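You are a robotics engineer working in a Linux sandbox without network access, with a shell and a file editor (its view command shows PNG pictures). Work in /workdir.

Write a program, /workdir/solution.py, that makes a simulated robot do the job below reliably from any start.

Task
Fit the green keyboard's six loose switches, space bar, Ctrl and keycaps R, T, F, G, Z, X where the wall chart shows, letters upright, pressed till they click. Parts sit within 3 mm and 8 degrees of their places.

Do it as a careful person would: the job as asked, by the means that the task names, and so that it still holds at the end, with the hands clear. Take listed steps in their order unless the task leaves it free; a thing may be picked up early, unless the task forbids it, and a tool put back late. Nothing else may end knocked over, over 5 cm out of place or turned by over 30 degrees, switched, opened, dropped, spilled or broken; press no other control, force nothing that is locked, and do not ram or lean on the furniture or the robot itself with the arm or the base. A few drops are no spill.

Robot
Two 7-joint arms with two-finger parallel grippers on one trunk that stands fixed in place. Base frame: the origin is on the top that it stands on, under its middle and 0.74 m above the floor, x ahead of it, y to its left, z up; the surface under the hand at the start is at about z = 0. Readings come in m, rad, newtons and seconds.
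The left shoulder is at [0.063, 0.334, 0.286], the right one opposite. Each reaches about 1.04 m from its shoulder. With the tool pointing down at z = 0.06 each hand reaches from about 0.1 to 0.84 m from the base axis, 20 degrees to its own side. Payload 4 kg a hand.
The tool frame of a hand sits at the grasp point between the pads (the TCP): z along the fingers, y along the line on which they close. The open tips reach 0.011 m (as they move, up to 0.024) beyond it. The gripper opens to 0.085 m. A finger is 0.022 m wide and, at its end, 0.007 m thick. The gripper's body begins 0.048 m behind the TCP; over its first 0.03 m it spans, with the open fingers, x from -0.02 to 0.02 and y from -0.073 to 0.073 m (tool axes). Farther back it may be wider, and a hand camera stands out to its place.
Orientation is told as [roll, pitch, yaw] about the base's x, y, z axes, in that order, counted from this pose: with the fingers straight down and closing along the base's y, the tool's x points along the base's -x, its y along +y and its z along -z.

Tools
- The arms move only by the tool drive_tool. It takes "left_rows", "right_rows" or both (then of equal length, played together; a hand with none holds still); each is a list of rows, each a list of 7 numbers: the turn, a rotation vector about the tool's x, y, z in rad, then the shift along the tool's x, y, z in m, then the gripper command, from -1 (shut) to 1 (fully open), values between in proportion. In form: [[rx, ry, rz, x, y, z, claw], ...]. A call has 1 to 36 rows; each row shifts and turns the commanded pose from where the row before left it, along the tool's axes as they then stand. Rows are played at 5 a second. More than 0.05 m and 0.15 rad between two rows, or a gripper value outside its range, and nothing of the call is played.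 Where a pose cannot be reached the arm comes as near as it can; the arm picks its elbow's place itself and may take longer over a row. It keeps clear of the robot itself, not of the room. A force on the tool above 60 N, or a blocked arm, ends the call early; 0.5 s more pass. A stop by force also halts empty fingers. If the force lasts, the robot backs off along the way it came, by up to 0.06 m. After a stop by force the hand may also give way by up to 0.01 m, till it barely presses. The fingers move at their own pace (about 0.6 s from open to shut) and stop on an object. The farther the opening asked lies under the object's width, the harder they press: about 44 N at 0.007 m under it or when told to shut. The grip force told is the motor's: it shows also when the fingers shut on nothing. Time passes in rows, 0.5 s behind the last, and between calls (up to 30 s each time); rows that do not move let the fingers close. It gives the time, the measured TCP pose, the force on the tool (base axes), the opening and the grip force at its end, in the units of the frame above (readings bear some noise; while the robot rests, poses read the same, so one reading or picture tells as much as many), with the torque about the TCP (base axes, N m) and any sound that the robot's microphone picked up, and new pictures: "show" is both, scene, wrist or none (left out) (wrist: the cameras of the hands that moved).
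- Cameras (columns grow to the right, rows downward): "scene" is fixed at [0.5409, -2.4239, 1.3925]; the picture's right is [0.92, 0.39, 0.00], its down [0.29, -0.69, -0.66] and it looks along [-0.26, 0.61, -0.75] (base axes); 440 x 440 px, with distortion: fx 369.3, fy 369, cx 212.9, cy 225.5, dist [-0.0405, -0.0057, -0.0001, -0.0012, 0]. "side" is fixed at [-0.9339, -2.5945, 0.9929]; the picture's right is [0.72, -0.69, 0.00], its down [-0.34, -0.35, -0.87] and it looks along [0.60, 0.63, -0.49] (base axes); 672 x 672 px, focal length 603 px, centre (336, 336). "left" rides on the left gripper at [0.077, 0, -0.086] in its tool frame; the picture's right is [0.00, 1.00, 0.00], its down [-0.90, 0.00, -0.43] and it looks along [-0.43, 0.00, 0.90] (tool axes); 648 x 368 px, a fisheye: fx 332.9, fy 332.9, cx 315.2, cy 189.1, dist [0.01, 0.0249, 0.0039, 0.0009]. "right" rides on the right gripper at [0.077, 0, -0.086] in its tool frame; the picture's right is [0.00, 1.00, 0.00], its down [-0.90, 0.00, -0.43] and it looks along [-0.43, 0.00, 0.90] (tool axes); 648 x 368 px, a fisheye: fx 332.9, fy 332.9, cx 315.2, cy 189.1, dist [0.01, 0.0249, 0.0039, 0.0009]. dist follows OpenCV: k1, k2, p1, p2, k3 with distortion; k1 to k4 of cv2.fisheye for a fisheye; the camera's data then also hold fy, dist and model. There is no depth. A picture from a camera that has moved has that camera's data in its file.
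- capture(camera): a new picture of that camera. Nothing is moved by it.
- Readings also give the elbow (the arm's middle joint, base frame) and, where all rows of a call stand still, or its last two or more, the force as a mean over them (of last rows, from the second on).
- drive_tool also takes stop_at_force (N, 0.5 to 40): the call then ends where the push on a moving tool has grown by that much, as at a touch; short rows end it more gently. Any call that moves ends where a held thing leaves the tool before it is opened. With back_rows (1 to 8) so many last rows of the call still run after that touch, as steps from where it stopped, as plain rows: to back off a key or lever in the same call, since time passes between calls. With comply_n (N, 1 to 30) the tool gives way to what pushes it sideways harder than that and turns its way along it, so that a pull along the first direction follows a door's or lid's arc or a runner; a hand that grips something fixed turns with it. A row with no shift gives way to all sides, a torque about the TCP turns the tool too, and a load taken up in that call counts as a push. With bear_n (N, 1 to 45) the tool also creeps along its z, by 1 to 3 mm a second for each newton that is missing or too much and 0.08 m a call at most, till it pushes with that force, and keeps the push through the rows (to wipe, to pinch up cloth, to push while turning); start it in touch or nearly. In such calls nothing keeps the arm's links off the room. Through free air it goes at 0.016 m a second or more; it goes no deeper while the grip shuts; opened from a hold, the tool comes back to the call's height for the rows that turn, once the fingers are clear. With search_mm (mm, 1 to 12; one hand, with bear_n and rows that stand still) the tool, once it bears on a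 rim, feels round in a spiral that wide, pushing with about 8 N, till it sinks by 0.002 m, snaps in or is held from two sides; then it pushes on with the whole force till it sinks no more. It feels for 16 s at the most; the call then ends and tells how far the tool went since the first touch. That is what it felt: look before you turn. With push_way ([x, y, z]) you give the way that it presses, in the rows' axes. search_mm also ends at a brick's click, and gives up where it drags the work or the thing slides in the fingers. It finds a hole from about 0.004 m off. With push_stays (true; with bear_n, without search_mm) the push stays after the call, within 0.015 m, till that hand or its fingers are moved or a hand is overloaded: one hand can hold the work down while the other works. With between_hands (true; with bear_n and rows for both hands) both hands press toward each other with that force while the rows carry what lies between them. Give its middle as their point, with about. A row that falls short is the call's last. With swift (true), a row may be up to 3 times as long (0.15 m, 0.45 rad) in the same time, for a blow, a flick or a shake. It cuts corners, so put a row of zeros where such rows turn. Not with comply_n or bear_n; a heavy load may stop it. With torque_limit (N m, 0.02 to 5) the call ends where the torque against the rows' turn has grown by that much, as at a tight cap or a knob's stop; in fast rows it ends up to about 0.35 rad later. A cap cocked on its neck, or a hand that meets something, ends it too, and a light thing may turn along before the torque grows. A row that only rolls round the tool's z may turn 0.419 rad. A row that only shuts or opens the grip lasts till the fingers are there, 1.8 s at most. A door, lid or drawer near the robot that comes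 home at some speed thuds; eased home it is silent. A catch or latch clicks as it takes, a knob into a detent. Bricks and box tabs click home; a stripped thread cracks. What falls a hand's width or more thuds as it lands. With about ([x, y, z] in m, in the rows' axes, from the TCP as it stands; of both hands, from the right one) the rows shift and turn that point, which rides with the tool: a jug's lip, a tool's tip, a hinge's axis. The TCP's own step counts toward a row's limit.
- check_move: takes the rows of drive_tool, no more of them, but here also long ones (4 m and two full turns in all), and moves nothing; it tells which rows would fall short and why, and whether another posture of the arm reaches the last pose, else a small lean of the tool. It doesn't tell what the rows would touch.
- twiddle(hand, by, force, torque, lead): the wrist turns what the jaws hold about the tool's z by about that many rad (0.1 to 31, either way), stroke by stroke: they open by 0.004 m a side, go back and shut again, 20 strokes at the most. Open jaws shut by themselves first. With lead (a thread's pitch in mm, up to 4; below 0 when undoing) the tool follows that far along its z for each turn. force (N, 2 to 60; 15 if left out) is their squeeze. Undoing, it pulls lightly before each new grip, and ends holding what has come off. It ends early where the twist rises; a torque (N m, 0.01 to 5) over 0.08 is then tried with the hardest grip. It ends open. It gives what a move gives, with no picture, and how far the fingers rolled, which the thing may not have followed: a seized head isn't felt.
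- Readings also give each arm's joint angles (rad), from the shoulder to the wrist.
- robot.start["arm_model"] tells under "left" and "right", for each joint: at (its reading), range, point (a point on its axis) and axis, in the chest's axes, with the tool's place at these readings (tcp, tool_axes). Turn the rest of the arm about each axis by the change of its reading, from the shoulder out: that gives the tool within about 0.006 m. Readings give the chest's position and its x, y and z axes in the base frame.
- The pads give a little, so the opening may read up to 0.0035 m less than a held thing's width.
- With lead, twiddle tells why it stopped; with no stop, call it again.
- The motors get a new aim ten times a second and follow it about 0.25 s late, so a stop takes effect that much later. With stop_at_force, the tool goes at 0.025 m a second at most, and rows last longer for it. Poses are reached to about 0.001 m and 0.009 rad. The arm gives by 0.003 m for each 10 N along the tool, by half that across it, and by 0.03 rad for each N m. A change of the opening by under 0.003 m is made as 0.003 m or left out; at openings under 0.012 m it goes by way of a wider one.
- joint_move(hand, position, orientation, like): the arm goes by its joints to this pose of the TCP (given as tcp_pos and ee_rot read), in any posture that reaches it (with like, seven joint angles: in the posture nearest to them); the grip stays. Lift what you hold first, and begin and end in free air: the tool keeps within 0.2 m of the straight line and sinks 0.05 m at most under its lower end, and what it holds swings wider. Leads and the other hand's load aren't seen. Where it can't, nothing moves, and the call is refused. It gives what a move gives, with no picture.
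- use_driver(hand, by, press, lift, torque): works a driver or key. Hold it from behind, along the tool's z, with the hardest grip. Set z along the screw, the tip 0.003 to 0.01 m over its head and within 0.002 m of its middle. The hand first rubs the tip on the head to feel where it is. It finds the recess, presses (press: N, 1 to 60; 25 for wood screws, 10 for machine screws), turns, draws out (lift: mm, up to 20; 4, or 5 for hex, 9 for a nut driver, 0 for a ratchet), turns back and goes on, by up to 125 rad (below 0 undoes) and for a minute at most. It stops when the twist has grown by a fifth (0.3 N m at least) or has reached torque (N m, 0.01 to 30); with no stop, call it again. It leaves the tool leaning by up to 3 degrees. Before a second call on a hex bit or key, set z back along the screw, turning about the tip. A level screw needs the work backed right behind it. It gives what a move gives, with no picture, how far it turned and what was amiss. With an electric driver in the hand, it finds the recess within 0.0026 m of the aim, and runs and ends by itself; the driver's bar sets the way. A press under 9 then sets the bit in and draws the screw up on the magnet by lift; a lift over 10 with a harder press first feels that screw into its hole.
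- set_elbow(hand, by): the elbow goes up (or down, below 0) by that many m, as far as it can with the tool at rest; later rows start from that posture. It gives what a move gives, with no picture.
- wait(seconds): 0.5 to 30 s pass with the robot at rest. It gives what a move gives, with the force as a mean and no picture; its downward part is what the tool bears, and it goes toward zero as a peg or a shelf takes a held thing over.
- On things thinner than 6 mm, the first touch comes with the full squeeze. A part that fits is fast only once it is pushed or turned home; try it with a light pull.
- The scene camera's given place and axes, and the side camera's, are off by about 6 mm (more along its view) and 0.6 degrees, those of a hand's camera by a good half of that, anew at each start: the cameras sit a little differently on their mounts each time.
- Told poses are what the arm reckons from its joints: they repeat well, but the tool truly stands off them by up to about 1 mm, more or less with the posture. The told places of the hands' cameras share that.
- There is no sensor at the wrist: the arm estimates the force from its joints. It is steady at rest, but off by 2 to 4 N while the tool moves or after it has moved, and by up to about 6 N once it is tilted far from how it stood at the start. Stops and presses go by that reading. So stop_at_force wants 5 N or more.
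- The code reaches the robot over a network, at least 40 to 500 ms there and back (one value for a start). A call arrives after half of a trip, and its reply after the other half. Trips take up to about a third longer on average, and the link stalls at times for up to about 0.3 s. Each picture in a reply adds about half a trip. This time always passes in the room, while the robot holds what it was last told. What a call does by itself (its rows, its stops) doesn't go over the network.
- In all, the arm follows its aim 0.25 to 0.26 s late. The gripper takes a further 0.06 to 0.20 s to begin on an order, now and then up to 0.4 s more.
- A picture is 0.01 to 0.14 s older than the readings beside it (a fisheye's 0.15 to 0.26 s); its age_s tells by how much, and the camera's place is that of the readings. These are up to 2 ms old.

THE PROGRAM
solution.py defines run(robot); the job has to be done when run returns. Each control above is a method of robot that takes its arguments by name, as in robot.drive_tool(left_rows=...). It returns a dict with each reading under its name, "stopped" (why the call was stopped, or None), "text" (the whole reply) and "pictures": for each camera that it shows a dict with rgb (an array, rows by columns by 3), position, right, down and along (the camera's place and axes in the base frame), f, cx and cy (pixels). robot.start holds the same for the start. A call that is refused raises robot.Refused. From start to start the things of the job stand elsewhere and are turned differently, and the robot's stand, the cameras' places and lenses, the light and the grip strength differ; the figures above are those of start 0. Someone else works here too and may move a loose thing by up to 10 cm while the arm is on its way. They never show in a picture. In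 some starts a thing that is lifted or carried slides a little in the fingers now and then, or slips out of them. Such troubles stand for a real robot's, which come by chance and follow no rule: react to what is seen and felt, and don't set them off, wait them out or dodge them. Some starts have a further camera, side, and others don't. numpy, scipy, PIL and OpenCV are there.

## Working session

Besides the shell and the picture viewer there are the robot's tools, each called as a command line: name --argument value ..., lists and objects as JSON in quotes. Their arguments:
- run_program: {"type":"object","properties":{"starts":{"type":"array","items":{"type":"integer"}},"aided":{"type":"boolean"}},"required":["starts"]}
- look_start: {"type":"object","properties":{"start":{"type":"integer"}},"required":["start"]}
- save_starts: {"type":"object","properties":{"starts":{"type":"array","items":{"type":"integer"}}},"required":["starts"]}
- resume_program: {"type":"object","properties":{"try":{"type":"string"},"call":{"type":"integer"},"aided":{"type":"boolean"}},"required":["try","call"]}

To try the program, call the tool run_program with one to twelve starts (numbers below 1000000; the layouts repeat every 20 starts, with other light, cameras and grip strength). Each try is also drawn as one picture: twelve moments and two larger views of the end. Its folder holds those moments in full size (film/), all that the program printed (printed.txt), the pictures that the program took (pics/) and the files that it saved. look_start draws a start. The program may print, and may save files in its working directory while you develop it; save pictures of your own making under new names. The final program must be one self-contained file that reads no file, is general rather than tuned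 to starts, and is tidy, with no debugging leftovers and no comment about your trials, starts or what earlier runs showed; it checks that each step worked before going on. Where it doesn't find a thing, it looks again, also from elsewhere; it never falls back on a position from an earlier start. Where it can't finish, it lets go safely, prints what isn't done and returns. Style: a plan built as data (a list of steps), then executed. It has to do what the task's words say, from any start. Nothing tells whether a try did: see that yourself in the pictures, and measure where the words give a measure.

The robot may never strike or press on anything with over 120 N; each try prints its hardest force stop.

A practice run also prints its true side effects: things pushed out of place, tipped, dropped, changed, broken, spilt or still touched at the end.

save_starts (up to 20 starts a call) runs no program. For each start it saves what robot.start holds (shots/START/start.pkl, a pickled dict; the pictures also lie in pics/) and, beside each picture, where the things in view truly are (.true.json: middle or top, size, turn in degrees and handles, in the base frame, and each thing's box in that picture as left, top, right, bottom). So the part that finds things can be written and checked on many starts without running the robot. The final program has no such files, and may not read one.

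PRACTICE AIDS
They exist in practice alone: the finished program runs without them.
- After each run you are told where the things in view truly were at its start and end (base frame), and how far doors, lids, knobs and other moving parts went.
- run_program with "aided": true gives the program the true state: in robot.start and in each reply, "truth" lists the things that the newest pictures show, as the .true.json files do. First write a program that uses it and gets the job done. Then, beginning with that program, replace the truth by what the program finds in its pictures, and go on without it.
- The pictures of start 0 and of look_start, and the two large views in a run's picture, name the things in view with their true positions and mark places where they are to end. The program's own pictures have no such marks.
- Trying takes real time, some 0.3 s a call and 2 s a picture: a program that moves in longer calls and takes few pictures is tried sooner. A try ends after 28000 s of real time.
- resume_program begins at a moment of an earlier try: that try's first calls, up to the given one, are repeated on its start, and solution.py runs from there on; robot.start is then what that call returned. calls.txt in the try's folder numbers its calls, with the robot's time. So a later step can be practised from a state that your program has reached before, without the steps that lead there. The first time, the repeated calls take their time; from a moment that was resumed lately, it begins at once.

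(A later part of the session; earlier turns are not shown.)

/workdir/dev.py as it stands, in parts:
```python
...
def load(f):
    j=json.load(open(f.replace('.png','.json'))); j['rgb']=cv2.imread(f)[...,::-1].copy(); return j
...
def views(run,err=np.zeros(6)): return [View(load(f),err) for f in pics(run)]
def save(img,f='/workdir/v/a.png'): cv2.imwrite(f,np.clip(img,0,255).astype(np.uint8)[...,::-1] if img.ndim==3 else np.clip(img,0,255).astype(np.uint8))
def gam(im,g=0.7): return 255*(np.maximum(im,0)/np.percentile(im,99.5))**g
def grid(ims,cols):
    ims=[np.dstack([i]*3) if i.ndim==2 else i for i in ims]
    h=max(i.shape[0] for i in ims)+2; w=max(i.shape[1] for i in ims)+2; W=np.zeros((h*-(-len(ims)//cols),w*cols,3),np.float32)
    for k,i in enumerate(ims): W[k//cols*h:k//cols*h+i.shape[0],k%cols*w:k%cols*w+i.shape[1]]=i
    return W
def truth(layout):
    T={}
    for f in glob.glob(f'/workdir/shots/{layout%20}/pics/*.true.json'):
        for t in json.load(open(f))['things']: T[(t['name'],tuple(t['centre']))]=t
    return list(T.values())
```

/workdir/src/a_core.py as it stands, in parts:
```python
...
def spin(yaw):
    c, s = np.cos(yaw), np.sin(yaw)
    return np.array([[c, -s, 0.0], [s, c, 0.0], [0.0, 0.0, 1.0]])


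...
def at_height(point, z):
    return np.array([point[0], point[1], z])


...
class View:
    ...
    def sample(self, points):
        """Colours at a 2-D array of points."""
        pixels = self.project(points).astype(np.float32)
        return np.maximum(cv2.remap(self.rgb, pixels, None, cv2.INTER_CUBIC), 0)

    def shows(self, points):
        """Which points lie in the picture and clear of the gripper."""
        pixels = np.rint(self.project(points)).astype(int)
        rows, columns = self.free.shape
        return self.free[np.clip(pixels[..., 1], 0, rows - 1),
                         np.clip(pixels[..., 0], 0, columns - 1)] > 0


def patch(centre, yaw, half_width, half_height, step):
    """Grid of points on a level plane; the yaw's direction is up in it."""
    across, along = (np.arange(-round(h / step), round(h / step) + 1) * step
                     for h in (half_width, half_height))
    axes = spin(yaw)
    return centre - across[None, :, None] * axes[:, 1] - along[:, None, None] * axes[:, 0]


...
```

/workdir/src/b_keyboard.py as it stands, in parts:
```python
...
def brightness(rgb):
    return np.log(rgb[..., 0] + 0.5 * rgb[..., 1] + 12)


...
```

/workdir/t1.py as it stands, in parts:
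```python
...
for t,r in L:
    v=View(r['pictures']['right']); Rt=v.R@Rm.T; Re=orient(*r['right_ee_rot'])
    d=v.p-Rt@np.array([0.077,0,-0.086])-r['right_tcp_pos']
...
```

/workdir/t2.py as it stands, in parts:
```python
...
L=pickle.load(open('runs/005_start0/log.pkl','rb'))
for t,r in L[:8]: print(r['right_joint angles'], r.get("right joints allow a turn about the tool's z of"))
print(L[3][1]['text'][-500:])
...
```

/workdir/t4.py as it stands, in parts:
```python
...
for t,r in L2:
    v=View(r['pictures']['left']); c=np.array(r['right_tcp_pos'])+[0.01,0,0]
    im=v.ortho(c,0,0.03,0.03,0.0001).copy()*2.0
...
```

run_program --starts '[41,44,47,51,55,58]' --aided true

```text
start 41: the program ran to its end; ended at 60 s after 23 calls; force stops 0; side effects: none; picture: runs/014_start41/film.png
truly, at the start (base frame, m): red key switch middle [0.394, 0.019, 0.01], turned -123.0 degrees; red key switch middle [0.395, -0.016, 0.01], turned -101.0 degrees; red key switch middle [0.399, -0.048, 0.01], turned -90.0 degrees; red key switch middle [0.426, 0.02, 0.01], turned -73.0 degrees; brown key switch middle [0.428, -0.011, 0.01], turned -76.0 degrees; brown key switch middle [0.43, -0.047, 0.01], turned -79.0 degrees; letter keycap middle [0.382, 0.187, 0.009], turned -65.0 degrees; letter keycap middle [0.383, 0.151, 0.009], turned -91.0 degrees; letter keycap middle [0.385, 0.118, 0.009], turned -70.0 degrees; letter keycap middle [0.416, 0.189, 0.009], turned -85.0 degrees; letter keycap middle [0.42, 0.154, 0.009], turned -70.0 degrees; letter keycap middle [0.42, 0.118, 0.009], turned -76.0 degrees; space bar middle [0.383, -0.214, 0.005], turned 96.0 degrees; control keycap middle [0.274, -0.163, 0.005], turned -98.0 degrees; kettle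 lid middle [0.611, 0.354, 0.215], turned to -0.0 degrees (shut 0.0, open 82.0); keycap middle [0.52, -0.08, 0.028], turned -81.0 degrees
truly, at the end (base frame, m): red key switch middle [0.394, 0.019, 0.01], turned -123.0 degrees; red key switch middle [0.395, -0.016, 0.01], turned -101.0 degrees; red key switch middle [0.399, -0.048, 0.01], turned -90.0 degrees; red key switch middle [0.426, 0.02, 0.01], turned -73.0 degrees; brown key switch middle [0.428, -0.011, 0.01], turned -76.0 degrees; brown key switch middle [0.43, -0.047, 0.01], turned -79.0 degrees; letter keycap middle [0.382, 0.187, 0.009], turned -65.0 degrees; letter keycap middle [0.383, 0.151, 0.009], turned -91.0 degrees; letter keycap middle [0.385, 0.118, 0.009], turned -70.0 degrees; letter keycap middle [0.416, 0.189, 0.009], turned -85.0 degrees; letter keycap middle [0.42, 0.154, 0.009], turned -70.0 degrees; letter keycap middle [0.42, 0.118, 0.009], turned -76.0 degrees; space bar middle [0.383, -0.214, 0.005], turned 96.0 degrees; control keycap middle [0.274, -0.163, 0.005], turned -98.0 degrees; home key socket middle [0.32, -0.1, 0.007], slid to -0.0 (shut 0.0, open 0.0); page up key socket middle [0.301, -0.101, 0.007], slid to -0.0 (shut 0.0, open 0.0)
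truly, parts that move: kettle lid turns from 0 (shut) to 82 (open) degrees: -0 at the start, -0 to -0 on the way, -0 at the end; right key socket slides from 0 (shut) to 0 (open) mm: -0 at the start, -0 to -0 on the way, -0 at the end; end key socket slides from 0 (shut) to 0 (open) mm: -0 at the start, -0 to -0 on the way, -0 at the end; home key socket slides from 0 (shut) to 0 (open) mm: -0 at the start, -0 to -0 on the way, -0 at the end; switch stem slides from 0 (shut) to 3 (open) mm: -0 at the start, -0 to -0 on the way, -0 at the end; zero key socket slides from 0 (shut) to 0 (open) mm: -0 at the start, -0 to -0 on the way, -0 at the end; minus key socket slides from 0 (shut) to 0 (open) mm: -0 at the start, -0 to -0 on the way, -0 at the end; quote key socket slides from 0 (shut) to 0 (open) mm: -0 at the start, -0 to -0 on the way, -0 at the end
0.21 0.33 [-1.1  0.5  2.7  6.1 -8.5  0.6] [274.9  41.3  13. ] 0.049 3.058 [-0.06    0.664   0.5119]

start 44: the program ran to its end; ended at 58 s after 23 calls; force stops 0; side effects: none; picture: runs/014_start44/film.png
truly, at the start (base frame, m): red key switch middle [0.382, 0.013, 0.01], turned -120.0 degrees; red key switch middle [0.384, -0.021, 0.01], turned -99.0 degrees; red key switch middle [0.388, -0.053, 0.01], turned -88.0 degrees; red key switch middle [0.414, 0.015, 0.01], turned -71.0 degrees; brown key switch middle [0.417, -0.015, 0.01], turned -74.0 degrees; brown key switch middle [0.42, -0.051, 0.01], turned -76.0 degrees; letter keycap middle [0.382, 0.167, 0.009], turned -67.0 degrees; letter keycap middle [0.382, 0.131, 0.009], turned -93.0 degrees; letter keycap middle [0.384, 0.099, 0.009], turned -72.0 degrees; letter keycap middle [0.417, 0.168, 0.009], turned -87.0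 degrees; letter keycap middle [0.419, 0.133, 0.009], turned -71.0 degrees; letter keycap middle [0.418, 0.097, 0.009], turned -78.0 degrees; space bar middle [0.381, -0.203, 0.005], turned 90.0 degrees; control keycap middle [0.279, -0.307, 0.005], turned 53.0 degrees; kettle lid middle [0.611, 0.354, 0.215], turned to -0.0 degrees (shut 0.0, open 82.0); kettle middle [0.61, 0.326, 0.114], turned -90.0 degrees
truly, at the end (base frame, m): red key switch middle [0.382, 0.013, 0.01], turned -120.0 degrees; red key switch middle [0.384, -0.021, 0.01], turned -99.0 degrees; red key switch middle [0.388, -0.053, 0.01], turned -88.0 degrees; red key switch middle [0.414, 0.015, 0.01], turned -71.0 degrees; brown key switch middle [0.417, -0.015, 0.01], turned -74.0 degrees; brown key switch middle [0.42, -0.051, 0.01], turned -76.0 degrees; letter keycap middle [0.382, 0.167, 0.009], turned -67.0 degrees; letter keycap middle [0.382, 0.131, 0.009], turned -93.0 degrees; letter keycap middle [0.384, 0.099, 0.009], turned -72.0 degrees; letter keycap middle [0.417, 0.168, 0.009], turned -87.0 degrees; letter keycap middle [0.419, 0.133, 0.009], turned -71.0 degrees; letter keycap middle [0.418, 0.097, 0.009], turned -78.0 degrees; space bar middle [0.381, -0.203, 0.005], turned 90.0 degrees; control keycap middle [0.279, -0.307, 0.005], turned 53.0 degrees; rechargeable battery middle [0.53, -0.287, 0.007], turned -96.0 degrees; rechargeable battery middle [0.53, -0.252, 0.007], turned -82.0 degrees
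truly, parts that move: kettle lid turns from 0 (shut) to 82 (open) degrees: -0 at the start, -0 to -0 on the way, -0 at the end; desk fan vanes turns from 0 (shut) to 180 (open) degrees: 0 at the start, 0 to 0 on the way, 0 at the end; right key socket slides from 0 (shut) to 0 (open) mm: -0 at the start, -0 to -0 on the way, -0 at the end; end key socket slides from 0 (shut) to 0 (open) mm: -0 at the start, -0 to -0 on the way, -0 at the end; home key socket slides from 0 (shut) to 0 (open) mm: -0 at the start, -0 to -0 on the way, -0 at the end; minus key socket slides from 0 (shut) to 0 (open) mm: -0 at the start, -0 to -0 on the way, -0 at the end; zero key socket slides from 0 (shut) to 0 (open) mm: -0 at the start, -0 to -0 on the way, -0 at the end; quote key socket slides from 0 (shut) to 0 (open) mm: -0 at the start, -0 to -0 on the way, -0 at the end
0.17 0.22 [-3.2  1.9 -3.6  1.8  3.9  2.3] [274.3  39.7  13.9] 0.055 3.06 [-0.0218  0.676   0.5121]

start 47: the program ran to its end; ended at 58 s after 23 calls; force stops 0; side effects: none; picture: runs/014_start47/film.png
truly, at the start (base frame, m): red key switch middle [0.35, 0.025, 0.01], turned -121.0 degrees; red key switch middle [0.352, -0.01, 0.01], turned -99.0 degrees; red key switch middle [0.356, -0.042, 0.01], turned -88.0 degrees; red key switch middle [0.382, 0.027, 0.01], turned -72.0 degrees; brown key switch middle [0.385, -0.004, 0.01], turned -75.0 degrees; brown key switch middle [0.388, -0.04, 0.01], turned -77.0 degrees; letter keycap middle [0.326, 0.186, 0.009], turned -69.0 degrees; letter keycap middle [0.325, 0.15, 0.009], turned -95.0 degrees; letter keycap middle [0.325, 0.118, 0.009], turned -74.0 degrees; letter keycap middle [0.361, 0.186, 0.009], turned -89.0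 degrees; letter keycap middle [0.362, 0.151, 0.009], turned -74.0 degrees; letter keycap middle [0.36, 0.115, 0.009], turned -80.0 degrees; space bar middle [0.21, -0.184, 0.005], turned 88.0 degrees; control keycap middle [0.335, -0.102, 0.005], turned 112.0 degrees; kettle lid middle [0.561, 0.404, 0.215], turned to -0.0 degrees (shut 0.0, open 82.0); lid middle [0.66, 0.2, 0.21], turned -90.0 degrees
truly, at the end (base frame, m): red key switch middle [0.35, 0.025, 0.01], turned -121.0 degrees; red key switch middle [0.352, -0.01, 0.01], turned -99.0 degrees; red key switch middle [0.356, -0.042, 0.01], turned -88.0 degrees; red key switch middle [0.382, 0.027, 0.01], turned -72.0 degrees; brown key switch middle [0.385, -0.004, 0.01], turned -75.0 degrees; brown key switch middle [0.388, -0.04, 0.01], turned -77.0 degrees; letter keycap middle [0.326, 0.186, 0.009], turned -69.0 degrees; letter keycap middle [0.325, 0.15, 0.009], turned -95.0 degrees; letter keycap middle [0.325, 0.118, 0.009], turned -74.0 degrees; letter keycap middle [0.361, 0.186, 0.009], turned -89.0 degrees; letter keycap middle [0.362, 0.151, 0.009], turned -74.0 degrees; letter keycap middle [0.36, 0.115, 0.009], turned -80.0 degrees; space bar middle [0.21, -0.184, 0.005], turned 88.0 degrees; control keycap middle [0.335, -0.102, 0.005], turned 112.0 degrees; switch stem middle [0.356, -0.042, 0.017], slid to -0.0 (shut 0.0, open 0.003); keycap middle [0.47, -0.03, 0.028], turned -81.0 degrees
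truly, parts that move: kettle lid turns from 0 (shut) to 82 (open) degrees: -0 at the start, -0 to -0 on the way, -0 at the end; desk fan vanes turns from 0 (shut) to 180 (open) degrees: 0 at the start, 0 to 0 on the way, 0 at the end; page down key socket slides from 0 (shut) to 0 (open) mm: -0 at the start, -0 to -0 on the way, -0 at the end; page up key socket slides from 0 (shut) to 0 (open) mm: -0 at the start, -0 to -0 on the way, -0 at the end; zero key socket slides from 0 (shut) to 0 (open) mm: -0 at the start, -0 to -0 on the way, -0 at the end; minus key socket slides from 0 (shut) to 0 (open) mm: -0 at the start, -0 to -0 on the way, -0 at the end; quote key socket slides from 0 (shut) to 0 (open) mm: -0 at the start, -0 to -0 on the way, -0 at the end; shift key socket slides from 0 (shut) to 0 (open) mm: -0 at the start, -0 to -0 on the way, -0 at the end
0.24 0.3 [  0.1  -2.4   5.5  -8.5 -13.1   3.8] [226.1  90.6  13.8] 0.046 3.042 [-0.0701  0.6589  0.5139]

start 51: the program ran to its end; ended at 58 s after 23 calls; force stops 0; side effects: none; picture: runs/014_start51/film.png
truly, at the start (base frame, m): red key switch middle [0.36, 0.095, 0.01], turned -129.0 degrees; red key switch middle [0.358, 0.06, 0.01], turned -107.0 degrees; red key switch middle [0.357, 0.028, 0.01], turned -96.0 degrees; red key switch middle [0.393, 0.092, 0.01], turned -80.0 degrees; brown key switch middle [0.391, 0.061, 0.01], turned -83.0 degrees; brown key switch middle [0.389, 0.025, 0.01], turned -85.0 degrees; letter keycap middle [0.339, 0.262, 0.009], turned -73.0 degrees; letter keycap middle [0.336, 0.226, 0.009], turned -99.0 degrees; letter keycap middle [0.334, 0.194, 0.009], turned -78.0 degrees; letter keycap middle [0.374, 0.259, 0.009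], turned -93.0 degrees; letter keycap middle [0.373, 0.224, 0.009], turned -77.0 degrees; letter keycap middle [0.368, 0.188, 0.009], turned -84.0 degrees; space bar middle [0.206, -0.15, 0.005], turned 56.0 degrees; control keycap middle [0.415, -0.033, 0.005], turned -72.0 degrees; kettle lid middle [0.561, 0.455, 0.215], turned to -0.0 degrees (shut 0.0, open 82.0); keycap middle [0.47, 0.02, 0.028], turned -81.0 degrees
truly, at the end (base frame, m): red key switch middle [0.36, 0.095, 0.01], turned -129.0 degrees; red key switch middle [0.358, 0.06, 0.01], turned -107.0 degrees; red key switch middle [0.357, 0.028, 0.01], turned -96.0 degrees; red key switch middle [0.393, 0.092, 0.01], turned -80.0 degrees; brown key switch middle [0.391, 0.061, 0.01], turned -83.0 degrees; brown key switch middle [0.389, 0.025, 0.01], turned -85.0 degrees; letter keycap middle [0.339, 0.262, 0.009], turned -73.0 degrees; letter keycap middle [0.336, 0.226, 0.009], turned -99.0 degrees; letter keycap middle [0.334, 0.194, 0.009], turned -78.0 degrees; letter keycap middle [0.374, 0.259, 0.009], turned -93.0 degrees; letter keycap middle [0.373, 0.224, 0.009], turned -77.0 degrees; letter keycap middle [0.368, 0.188, 0.009], turned -84.0 degrees; space bar middle [0.206, -0.15, 0.005], turned 56.0 degrees; control keycap middle [0.415, -0.033, 0.005], turned -72.0 degrees; keycap middle [0.47, 0.02, 0.028], turned -81.0 degrees; keycap middle [0.465, 0.05, 0.028], turned -81.0 degrees
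truly, parts that move: kettle lid turns from 0 (shut) to 82 (open) degrees: -0 at the start, -0 to -0 on the way, -0 at the end; desk fan vanes turns from 0 (shut) to 180 (open) degrees: 0 at the start, 0 to 0 on the way, 0 at the end; page down key socket slides from 0 (shut) to 0 (open) mm: -0 at the start, -0 to -0 on the way, -0 at the end; page up key socket slides from 0 (shut) to 0 (open) mm: -0 at the start, -0 to -0 on the way, -0 at the end; volume down button slides from 0 (shut) to 2 (open) mm: -0 at the start, -0 to -0 on the way, -0 at the end; minus key socket slides from 0 (shut) to 0 (open) mm: -0 at the start, -0 to -0 on the way, -0 at the end; zero key socket slides from 0 (shut) to 0 (open) mm: -0 at the start, -0 to -0 on the way, -0 at the end; quote key socket slides from 0 (shut) to 0 (open) mm: -0 at the start, -0 to -0 on the way, -0 at the end
0.21 0.23 [-1.  -1.3  7.5 -1.8  0.3 -3.6] [223.7 141.2  14.3] 0.052 3.04 [-0.0709  0.6589  0.5131]

start 55: the program ran to its end; ended at 61 s after 23 calls; force stops 0; side effects: none; picture: runs/014_start55/film.png
truly, at the start (base frame, m): red key switch middle [0.4, -0.013, 0.01], turned -132.0 degrees; red key switch middle [0.396, -0.048, 0.01], turned -110.0 degrees; red key switch middle [0.394, -0.08, 0.01], turned -99.0 degrees; red key switch middle [0.433, -0.018, 0.01], turned -83.0 degrees; brown key switch middle [0.429, -0.048, 0.01], turned -86.0 degrees; brown key switch middle [0.425, -0.084, 0.01], turned -88.0 degrees; letter keycap middle [0.389, 0.162, 0.009], turned -73.0 degrees; letter keycap middle [0.386, 0.126, 0.009], turned -99.0 degrees; letter keycap middle [0.384, 0.093, 0.009], turned -78.0 degrees; letter keycap middle [0.424, 0.159, 0.009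], turned -93.0 degrees; letter keycap middle [0.423, 0.124, 0.009], turned -77.0 degrees; letter keycap middle [0.418, 0.088, 0.009], turned -84.0 degrees; space bar middle [0.287, -0.212, 0.005], turned 65.0 degrees; control keycap middle [0.324, -0.347, 0.005], turned 83.0 degrees; kettle lid middle [0.611, 0.354, 0.215], turned to -0.0 degrees (shut 0.0, open 82.0); kettle switch middle [0.513, 0.302, 0.038], turned to 0.0 degrees (shut 0.0, open 14.0)
truly, at the end (base frame, m): red key switch middle [0.4, -0.013, 0.01], turned -132.0 degrees; red key switch middle [0.396, -0.048, 0.01], turned -110.0 degrees; red key switch middle [0.394, -0.08, 0.01], turned -99.0 degrees; red key switch middle [0.433, -0.018, 0.01], turned -83.0 degrees; brown key switch middle [0.429, -0.048, 0.01], turned -86.0 degrees; brown key switch middle [0.425, -0.084, 0.01], turned -88.0 degrees; letter keycap middle [0.389, 0.162, 0.009], turned -73.0 degrees; letter keycap middle [0.386, 0.126, 0.009], turned -99.0 degrees; letter keycap middle [0.384, 0.093, 0.009], turned -78.0 degrees; letter keycap middle [0.424, 0.159, 0.009], turned -93.0 degrees; letter keycap middle [0.423, 0.124, 0.009], turned -77.0 degrees; letter keycap middle [0.418, 0.088, 0.009], turned -84.0 degrees; space bar middle [0.287, -0.212, 0.005], turned 65.0 degrees; control keycap middle [0.324, -0.347, 0.005], turned 83.0 degrees; volume down button middle [0.538, -0.358, 0.018], slid to -0.0 (shut 0.0, open 0.002); channel down button middle [0.535, -0.38, 0.018], slid to -0.0 (shut 0.0, open 0.002)
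truly, parts that move: kettle lid turns from 0 (shut) to 82 (open) degrees: -0 at the start, -0 to -0 on the way, -0 at the end; kettle switch turns from 0 (shut) to 14 (open) degrees: 0 at the start, 0 to 0 on the way, 0 at the end; right key socket slides from 0 (shut) to 0 (open) mm: -0 at the start, -0 to -0 on the way, -0 at the end; end key socket slides from 0 (shut) to 0 (open) mm: -0 at the start, -0 to -0 on the way, -0 at the end; home key socket slides from 0 (shut) to 0 (open) mm: -0 at the start, -0 to -0 on the way, -0 at the end; switch stem slides from 0 (shut) to 3 (open) mm: -0 at the start, -0 to -0 on the way, -0 at the end; minus key socket slides from 0 (shut) to 0 (open) mm: -0 at the start, -0 to -0 on the way, -0 at the end; zero key socket slides from 0 (shut) to 0 (open) mm: -0 at the start, -0 to -0 on the way, -0 at the end
0.26 0.34 [ 2.5 -1.7  1.3 -1.1 -2.9  3.9] [276.   40.2  13.4] 0.052 3.058 [-0.0628  0.664   0.511 ]

start 58: the program ran to its end; ended at 59 s after 23 calls; force stops 0; side effects: none; picture: runs/014_start58/film.png
truly, at the start (base frame, m): red key switch middle [0.376, 0.145, 0.01], turned -125.0 degrees; red key switch middle [0.376, 0.11, 0.01], turned -103.0 degrees; red key switch middle [0.378, 0.078, 0.01], turned -92.0 degrees; red key switch middle [0.408, 0.145, 0.01], turned -75.0 degrees; brown key switch middle [0.409, 0.114, 0.01], turned -79.0 degrees; brown key switch middle [0.409, 0.078, 0.01], turned -81.0 degrees; letter keycap middle [0.379, 0.301, 0.009], turned -63.0 degrees; letter keycap middle [0.382, 0.265, 0.009], turned -89.0 degrees; letter keycap middle [0.385, 0.233, 0.009], turned -68.0 degrees; letter keycap middle [0.414, 0.304, 0.009], turned -83.0 degrees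; letter keycap middle [0.418, 0.269, 0.009], turned -68.0 degrees; letter keycap middle [0.42, 0.233, 0.009], turned -74.0 degrees; space bar middle [0.303, -0.205, 0.005], turned -21.0 degrees; control keycap middle [0.223, -0.022, 0.005], turned 141.0 degrees; kettle lid middle [0.611, 0.504, 0.215], turned to -0.0 degrees (shut 0.0, open 82.0); mug middle [0.375, 0.455, 0.048], turned -105.0 degrees
truly, at the end (base frame, m): red key switch middle [0.376, 0.145, 0.01], turned -125.0 degrees; red key switch middle [0.376, 0.11, 0.01], turned -103.0 degrees; red key switch middle [0.378, 0.078, 0.01], turned -92.0 degrees; red key switch middle [0.408, 0.145, 0.01], turned -75.0 degrees; brown key switch middle [0.409, 0.114, 0.01], turned -79.0 degrees; brown key switch middle [0.409, 0.078, 0.01], turned -81.0 degrees; letter keycap middle [0.379, 0.301, 0.009], turned -63.0 degrees; letter keycap middle [0.382, 0.265, 0.009], turned -89.0 degrees; letter keycap middle [0.385, 0.233, 0.009], turned -68.0 degrees; letter keycap middle [0.414, 0.304, 0.009], turned -83.0 degrees; letter keycap middle [0.418, 0.269, 0.009], turned -68.0 degrees; letter keycap middle [0.42, 0.233, 0.009], turned -74.0 degrees; space bar middle [0.303, -0.205, 0.005], turned -21.0 degrees; control keycap middle [0.223, -0.022, 0.005], turned 141.0 degrees; page down key socket middle [0.282, 0.048, 0.007], slid to -0.0 (shut 0.0, open 0.0); page up key socket middle [0.301, 0.049, 0.007], slid to -0.0 (shut 0.0, open 0.0)
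truly, parts that move: kettle lid turns from 0 (shut) to 82 (open) degrees: -0 at the start, -0 to -0 on the way, -0 at the end; home key socket slides from 0 (shut) to 0 (open) mm: -0 at the start, -0 to -0 on the way, -0 at the end; page up key socket slides from 0 (shut) to 0 (open) mm: -0 at the start, -0 to -0 on the way, -0 at the end; comma key socket slides from 0 (shut) to 0 (open) mm: -0 at the start, -0 to -0 on the way, -0 at the end; alt key socket slides from 0 (shut) to 0 (open) mm: -0 at the start, -0 to -0 on the way, -0 at the end; right key socket slides from 0 (shut) to 0 (open) mm: -0 at the start, -0 to -0 on the way, -0 at the end; end key socket slides from 0 (shut) to 0 (open) mm: -0 at the start, -0 to -0 on the way, -0 at the end; volume down button slides from 0 (shut) to 2 (open) mm: -0 at the start, -0 to -0 on the way, -0 at the end
0.25 0.29 [ 2.7 -3.2  3.1 -3.6 -0.1 -6.6] [275.3 189.2  13. ] 0.05 3.061 [-0.0619  0.663   0.512 ]
```

```bash
cd /workdir && python - <<'EOF'
from dev import *
import pickle
for s in (0,1,2,3,7,9,13,18):
    st=pickle.load(open(f'shots/{s}/start.pkl','rb')); p=st['left_tcp_pos']; print(s,st['left_joint angles'],round(np.arctan2(p[1]-.334,p[0]-.063),2),st['arm_model']['left']['axis'][6],st['arm_model']['left']['axis'][0])
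for f in ('004','005'):
  for t,r in pickle.load(open(f'runs/{f}_start0/log.pkl','rb'))[::3]:
    p=r['right_tcp_pos']; az=np.arctan2(p[1]+.334,p[0]-.063); print(r['right_joint angles'],'j7-yaw+az',round(r['right_joint angles'][6]-r['right_ee_rot'][2]+az,2), r.get("right joints allow a turn about the tool's z of"))
ims=[]
for s in (41,44,47,51,55,58):
    c=np.load(f'runs/014_start{s}/cal.npy'); V=views(f'014_start{s}',c[:6]); T=truth(s)
    m=lambda w:np.mean([t['centre'] for t in T if w in t['name']],0)
    g=lambda v,w,z,hw,hh:gam(v.sample(patch(at_height(m(w),z),0,hw,hh,0.0004))*(0.5+0.5*v.shows(patch(at_height(m(w),z),0,hw,hh,0.0004))[...,None]))
    ims.append(np.hstack([g(V[13],'key switch',0.0148,0.062,0.042),g(V[15],'letter',0.0135,0.062,0.042),g(V[16],'letter',0.0135,0.062,0.042),g(V[17],'space',0.01,0.05,0.042),g(V[-1],'control',0.01,0.02,0.042)]))
save(grid(ims[:5],1))
EOF
```

```text
0 [0.63, 0.527, 1.169, 1.539, -0.489, 1.4, -2.566] 0.09 [0.0008, 0.0003, -1.0] [0.0, 0.0, -1.0]
1 [-0.759, 0.469, -1.278, 1.543, 0.45, 1.464, 2.606] -0.09 [0.0005, -0.0009, -1.0] [0.0, 0.0, -1.0]
2 [-0.374, 0.257, -0.56, 1.62, 0.14, 1.306, 2.936] -0.08 [0.0002, 0.0002, -1.0] [0.0, 0.0, -1.0]
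3 [-0.365, 0.412, -0.728, 1.658, 0.291, 1.183, 2.709] -0.16 [0.0003, -0.0004, -1.0] [0.0, 0.0, -1.0]
7 [-0.787, 0.511, -1.271, 1.688, 0.504, 1.321, 2.566] -0.07 [0.0018, -0.0009, -1.0] [0.0, 0.0, -1.0]
9 [2.351, -0.831, 1.417, 1.651, 0.82, 1.63, 2.197] -0.13 [-0.0005, -0.0006, -1.0] [0.0, 0.0, -1.0]
13 [0.672, 0.51, 1.347, 1.632, -0.504, 1.408, -2.407] 0.19 [0.0003, 0.0005, -1.0] [0.0, 0.0, -1.0]
18 [0.635, 0.239, 0.979, 1.553, -0.199, 1.454, -2.789] 0.11 [0.0011, 0.0007, -1.0] [0.0, 0.0, -1.0]
[0.822, 0.764, -0.358, 1.611, 0.337, 0.827, 1.824] j7-yaw+az 2.88 [5.934, -1.745]
[0.787, 0.803, -0.463, 1.573, 0.44, 0.871, 2.079] j7-yaw+az 2.8 [6.283, -1.396]
[0.813, 0.672, -0.377, 1.557, 0.288, 0.967, 1.861] j7-yaw+az 2.91 [5.934, -1.745]
[0.663, 0.644, -0.272, 1.932, 0.281, 0.6, 2.025] j7-yaw+az 2.9 [6.283, -1.745]
[0.6, 0.836, -0.271, 1.504, 0.272, 0.836, 2.171] j7-yaw+az 2.94 [6.283, -1.396]
[0.831, 1.042, -0.25, 1.021, 0.241, 1.105, 2.077] j7-yaw+az 3.02 [5.76, -1.222]
[0.297, 0.737, -0.264, 1.74, 0.272, 0.702, 2.433] j7-yaw+az 2.92 [6.283, -1.222]
[0.143, 0.728, -0.766, 2.08, 0.836, 0.67, 2.861] j7-yaw+az 2.35 [6.283, -0.524]
[-0.058, 0.646, -0.403, 2.232, 0.679, 0.382, 2.229] j7-yaw+az 2.49 [6.283, -1.396]
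[0.723, 0.614, -0.34, 1.998, 0.356, 0.586, 1.838] j7-yaw+az 2.82 [6.283, -1.92]
[0.271, 1.667, -1.927, 1.983, 1.515, 1.936, 3.061] j7-yaw+az 1.87 [6.283, 0.0]
[0.194, 1.244, -1.485, 1.979, 1.3, 1.37, -0.792] j7-yaw+az 1.99 [4.538, -3.84]
[0.003, 1.386, -1.646, 2.058, 1.372, 1.55, 0.841] j7-yaw+az 1.88 [6.283, -2.269]
[0.408, 1.265, -1.48, 2.068, 1.477, 1.621, 0.457] j7-yaw+az 1.67 [3.665, -2.618]
```

View /workdir/v/a.png

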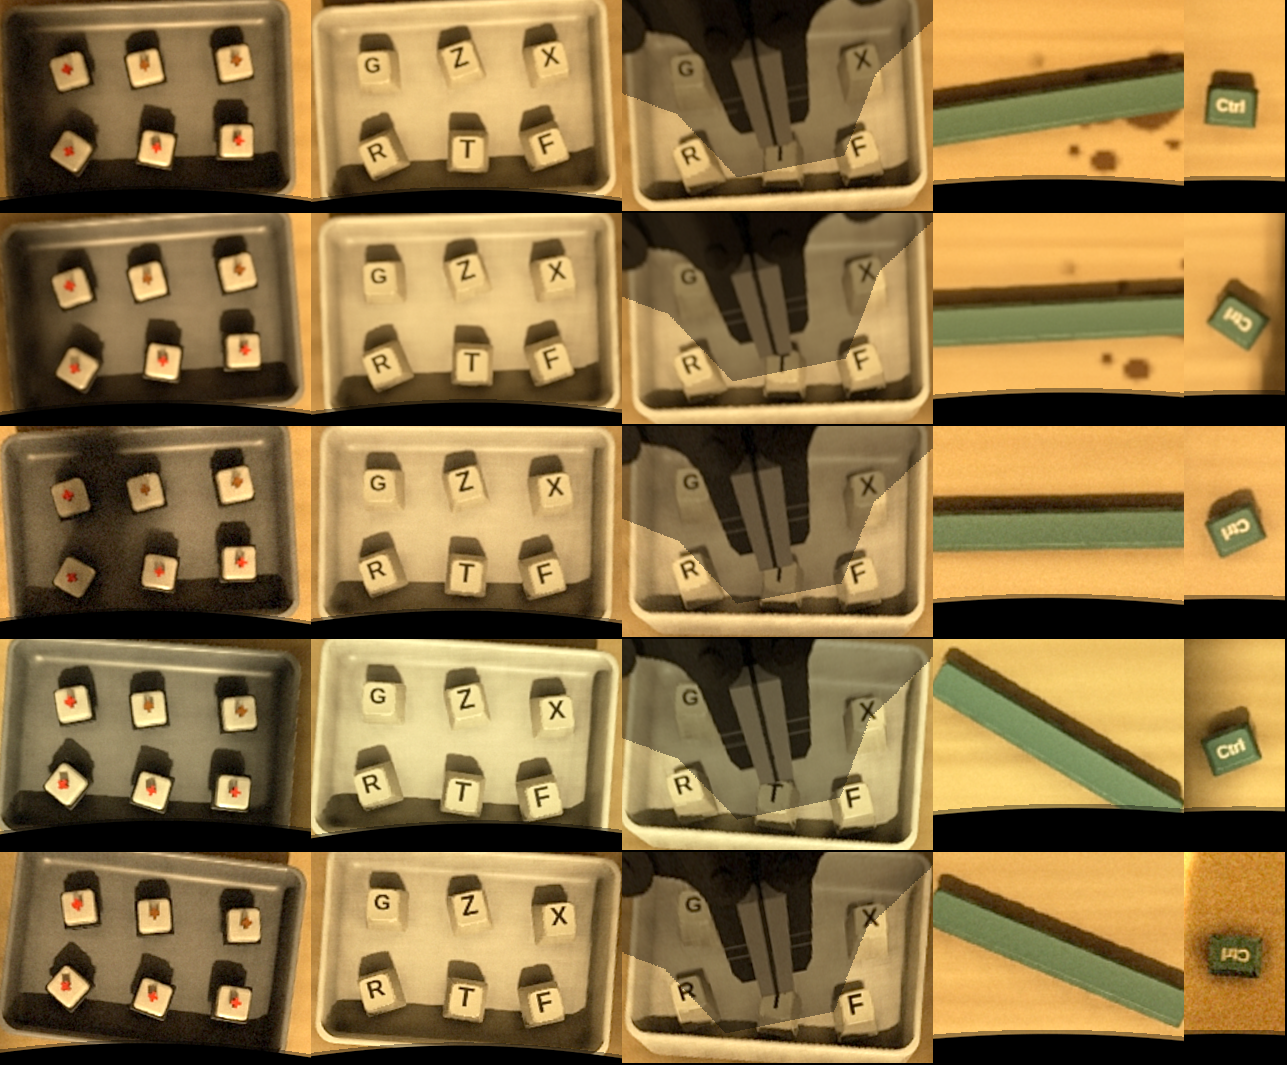

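```bash
cd /workdir
python - <<'EOF'
from dev import *
acc={}
for s in (41,44,47,51,55,58):
    c=np.load(f'runs/014_start{s}/cal.npy'); V=views(f'014_start{s}',c[:6]); T=truth(s)
    caps=[t for t in T if 'letter' in t['name']]; m=np.mean([t['centre'] for t in caps],0)
    caps.sort(key=lambda t:(t['centre'][0]>m[0],-t['centre'][1]))
    items=[(n,t,V[15],0.0133,1) for n,t in zip('RTFGZX',caps)]+[('Ctrl',t,V[-1],0.0098,-1) for t in T if 'control' in t['name']]
    for n,t,v,z,sg in items:
        p=at_height(t['centre'],z); yaw=np.radians(t['yaw']+90+3)
        for it in range(3):
            P=patch(p,yaw,0.0045 if sg>0 else 0.0075,0.0045,0.0002); b=-sg*brightness(v.sample(P)); w=np.maximum(b-np.percentile(b,55),0)**1; w=np.where(w>0.3*w.max(),w,0); p=(P*w[...,None]).sum((0,1))/w.sum()
        im=brightness(v.sample(patch(p,yaw,0.012,0.011,0.0001))); acc.setdefault(n,[]).append(im-im.mean())
        acc.setdefault(n+'o',[]).append((spin(yaw).T@(p-t['centre']))[:2]*1e3)
ims=[]
for n in list('RTFGZX')+['Ctrl']:
    a=np.mean(acc[n],0); a=(a-a.min())/(a.max()-a.min())*255; a=np.dstack([a]*3); print(n,np.mean(acc[n+'o'],0),np.std(acc[n+'o'],0))
    a[110%20::20,::3]=(0,255,255); a[::3,120%20::20]=(0,255,255); a[110,:]=(255,0,0); a[:,120]=(255,0,0)
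    ims.append(cv2.resize(a,None,fx=1.35,fy=1.35))
save(grid(ims,4))
EOF
fc-list | grep -i -E "liberation|dejavu|arimo" | head -5
```

```text
R [1.29 0.39] [0.89 1.15]
T [2.15 0.26] [0.8  0.85]
F [1.7  1.41] [0.93 1.12]
G [0.76 0.64] [0.96 0.93]
Z [0.89 0.53] [0.7 1. ]
X [1.07 0.18] [0.77 0.9 ]
Ctrl [-0.62  1.01] [0.59 0.48]bash: fc-list: command not found
```

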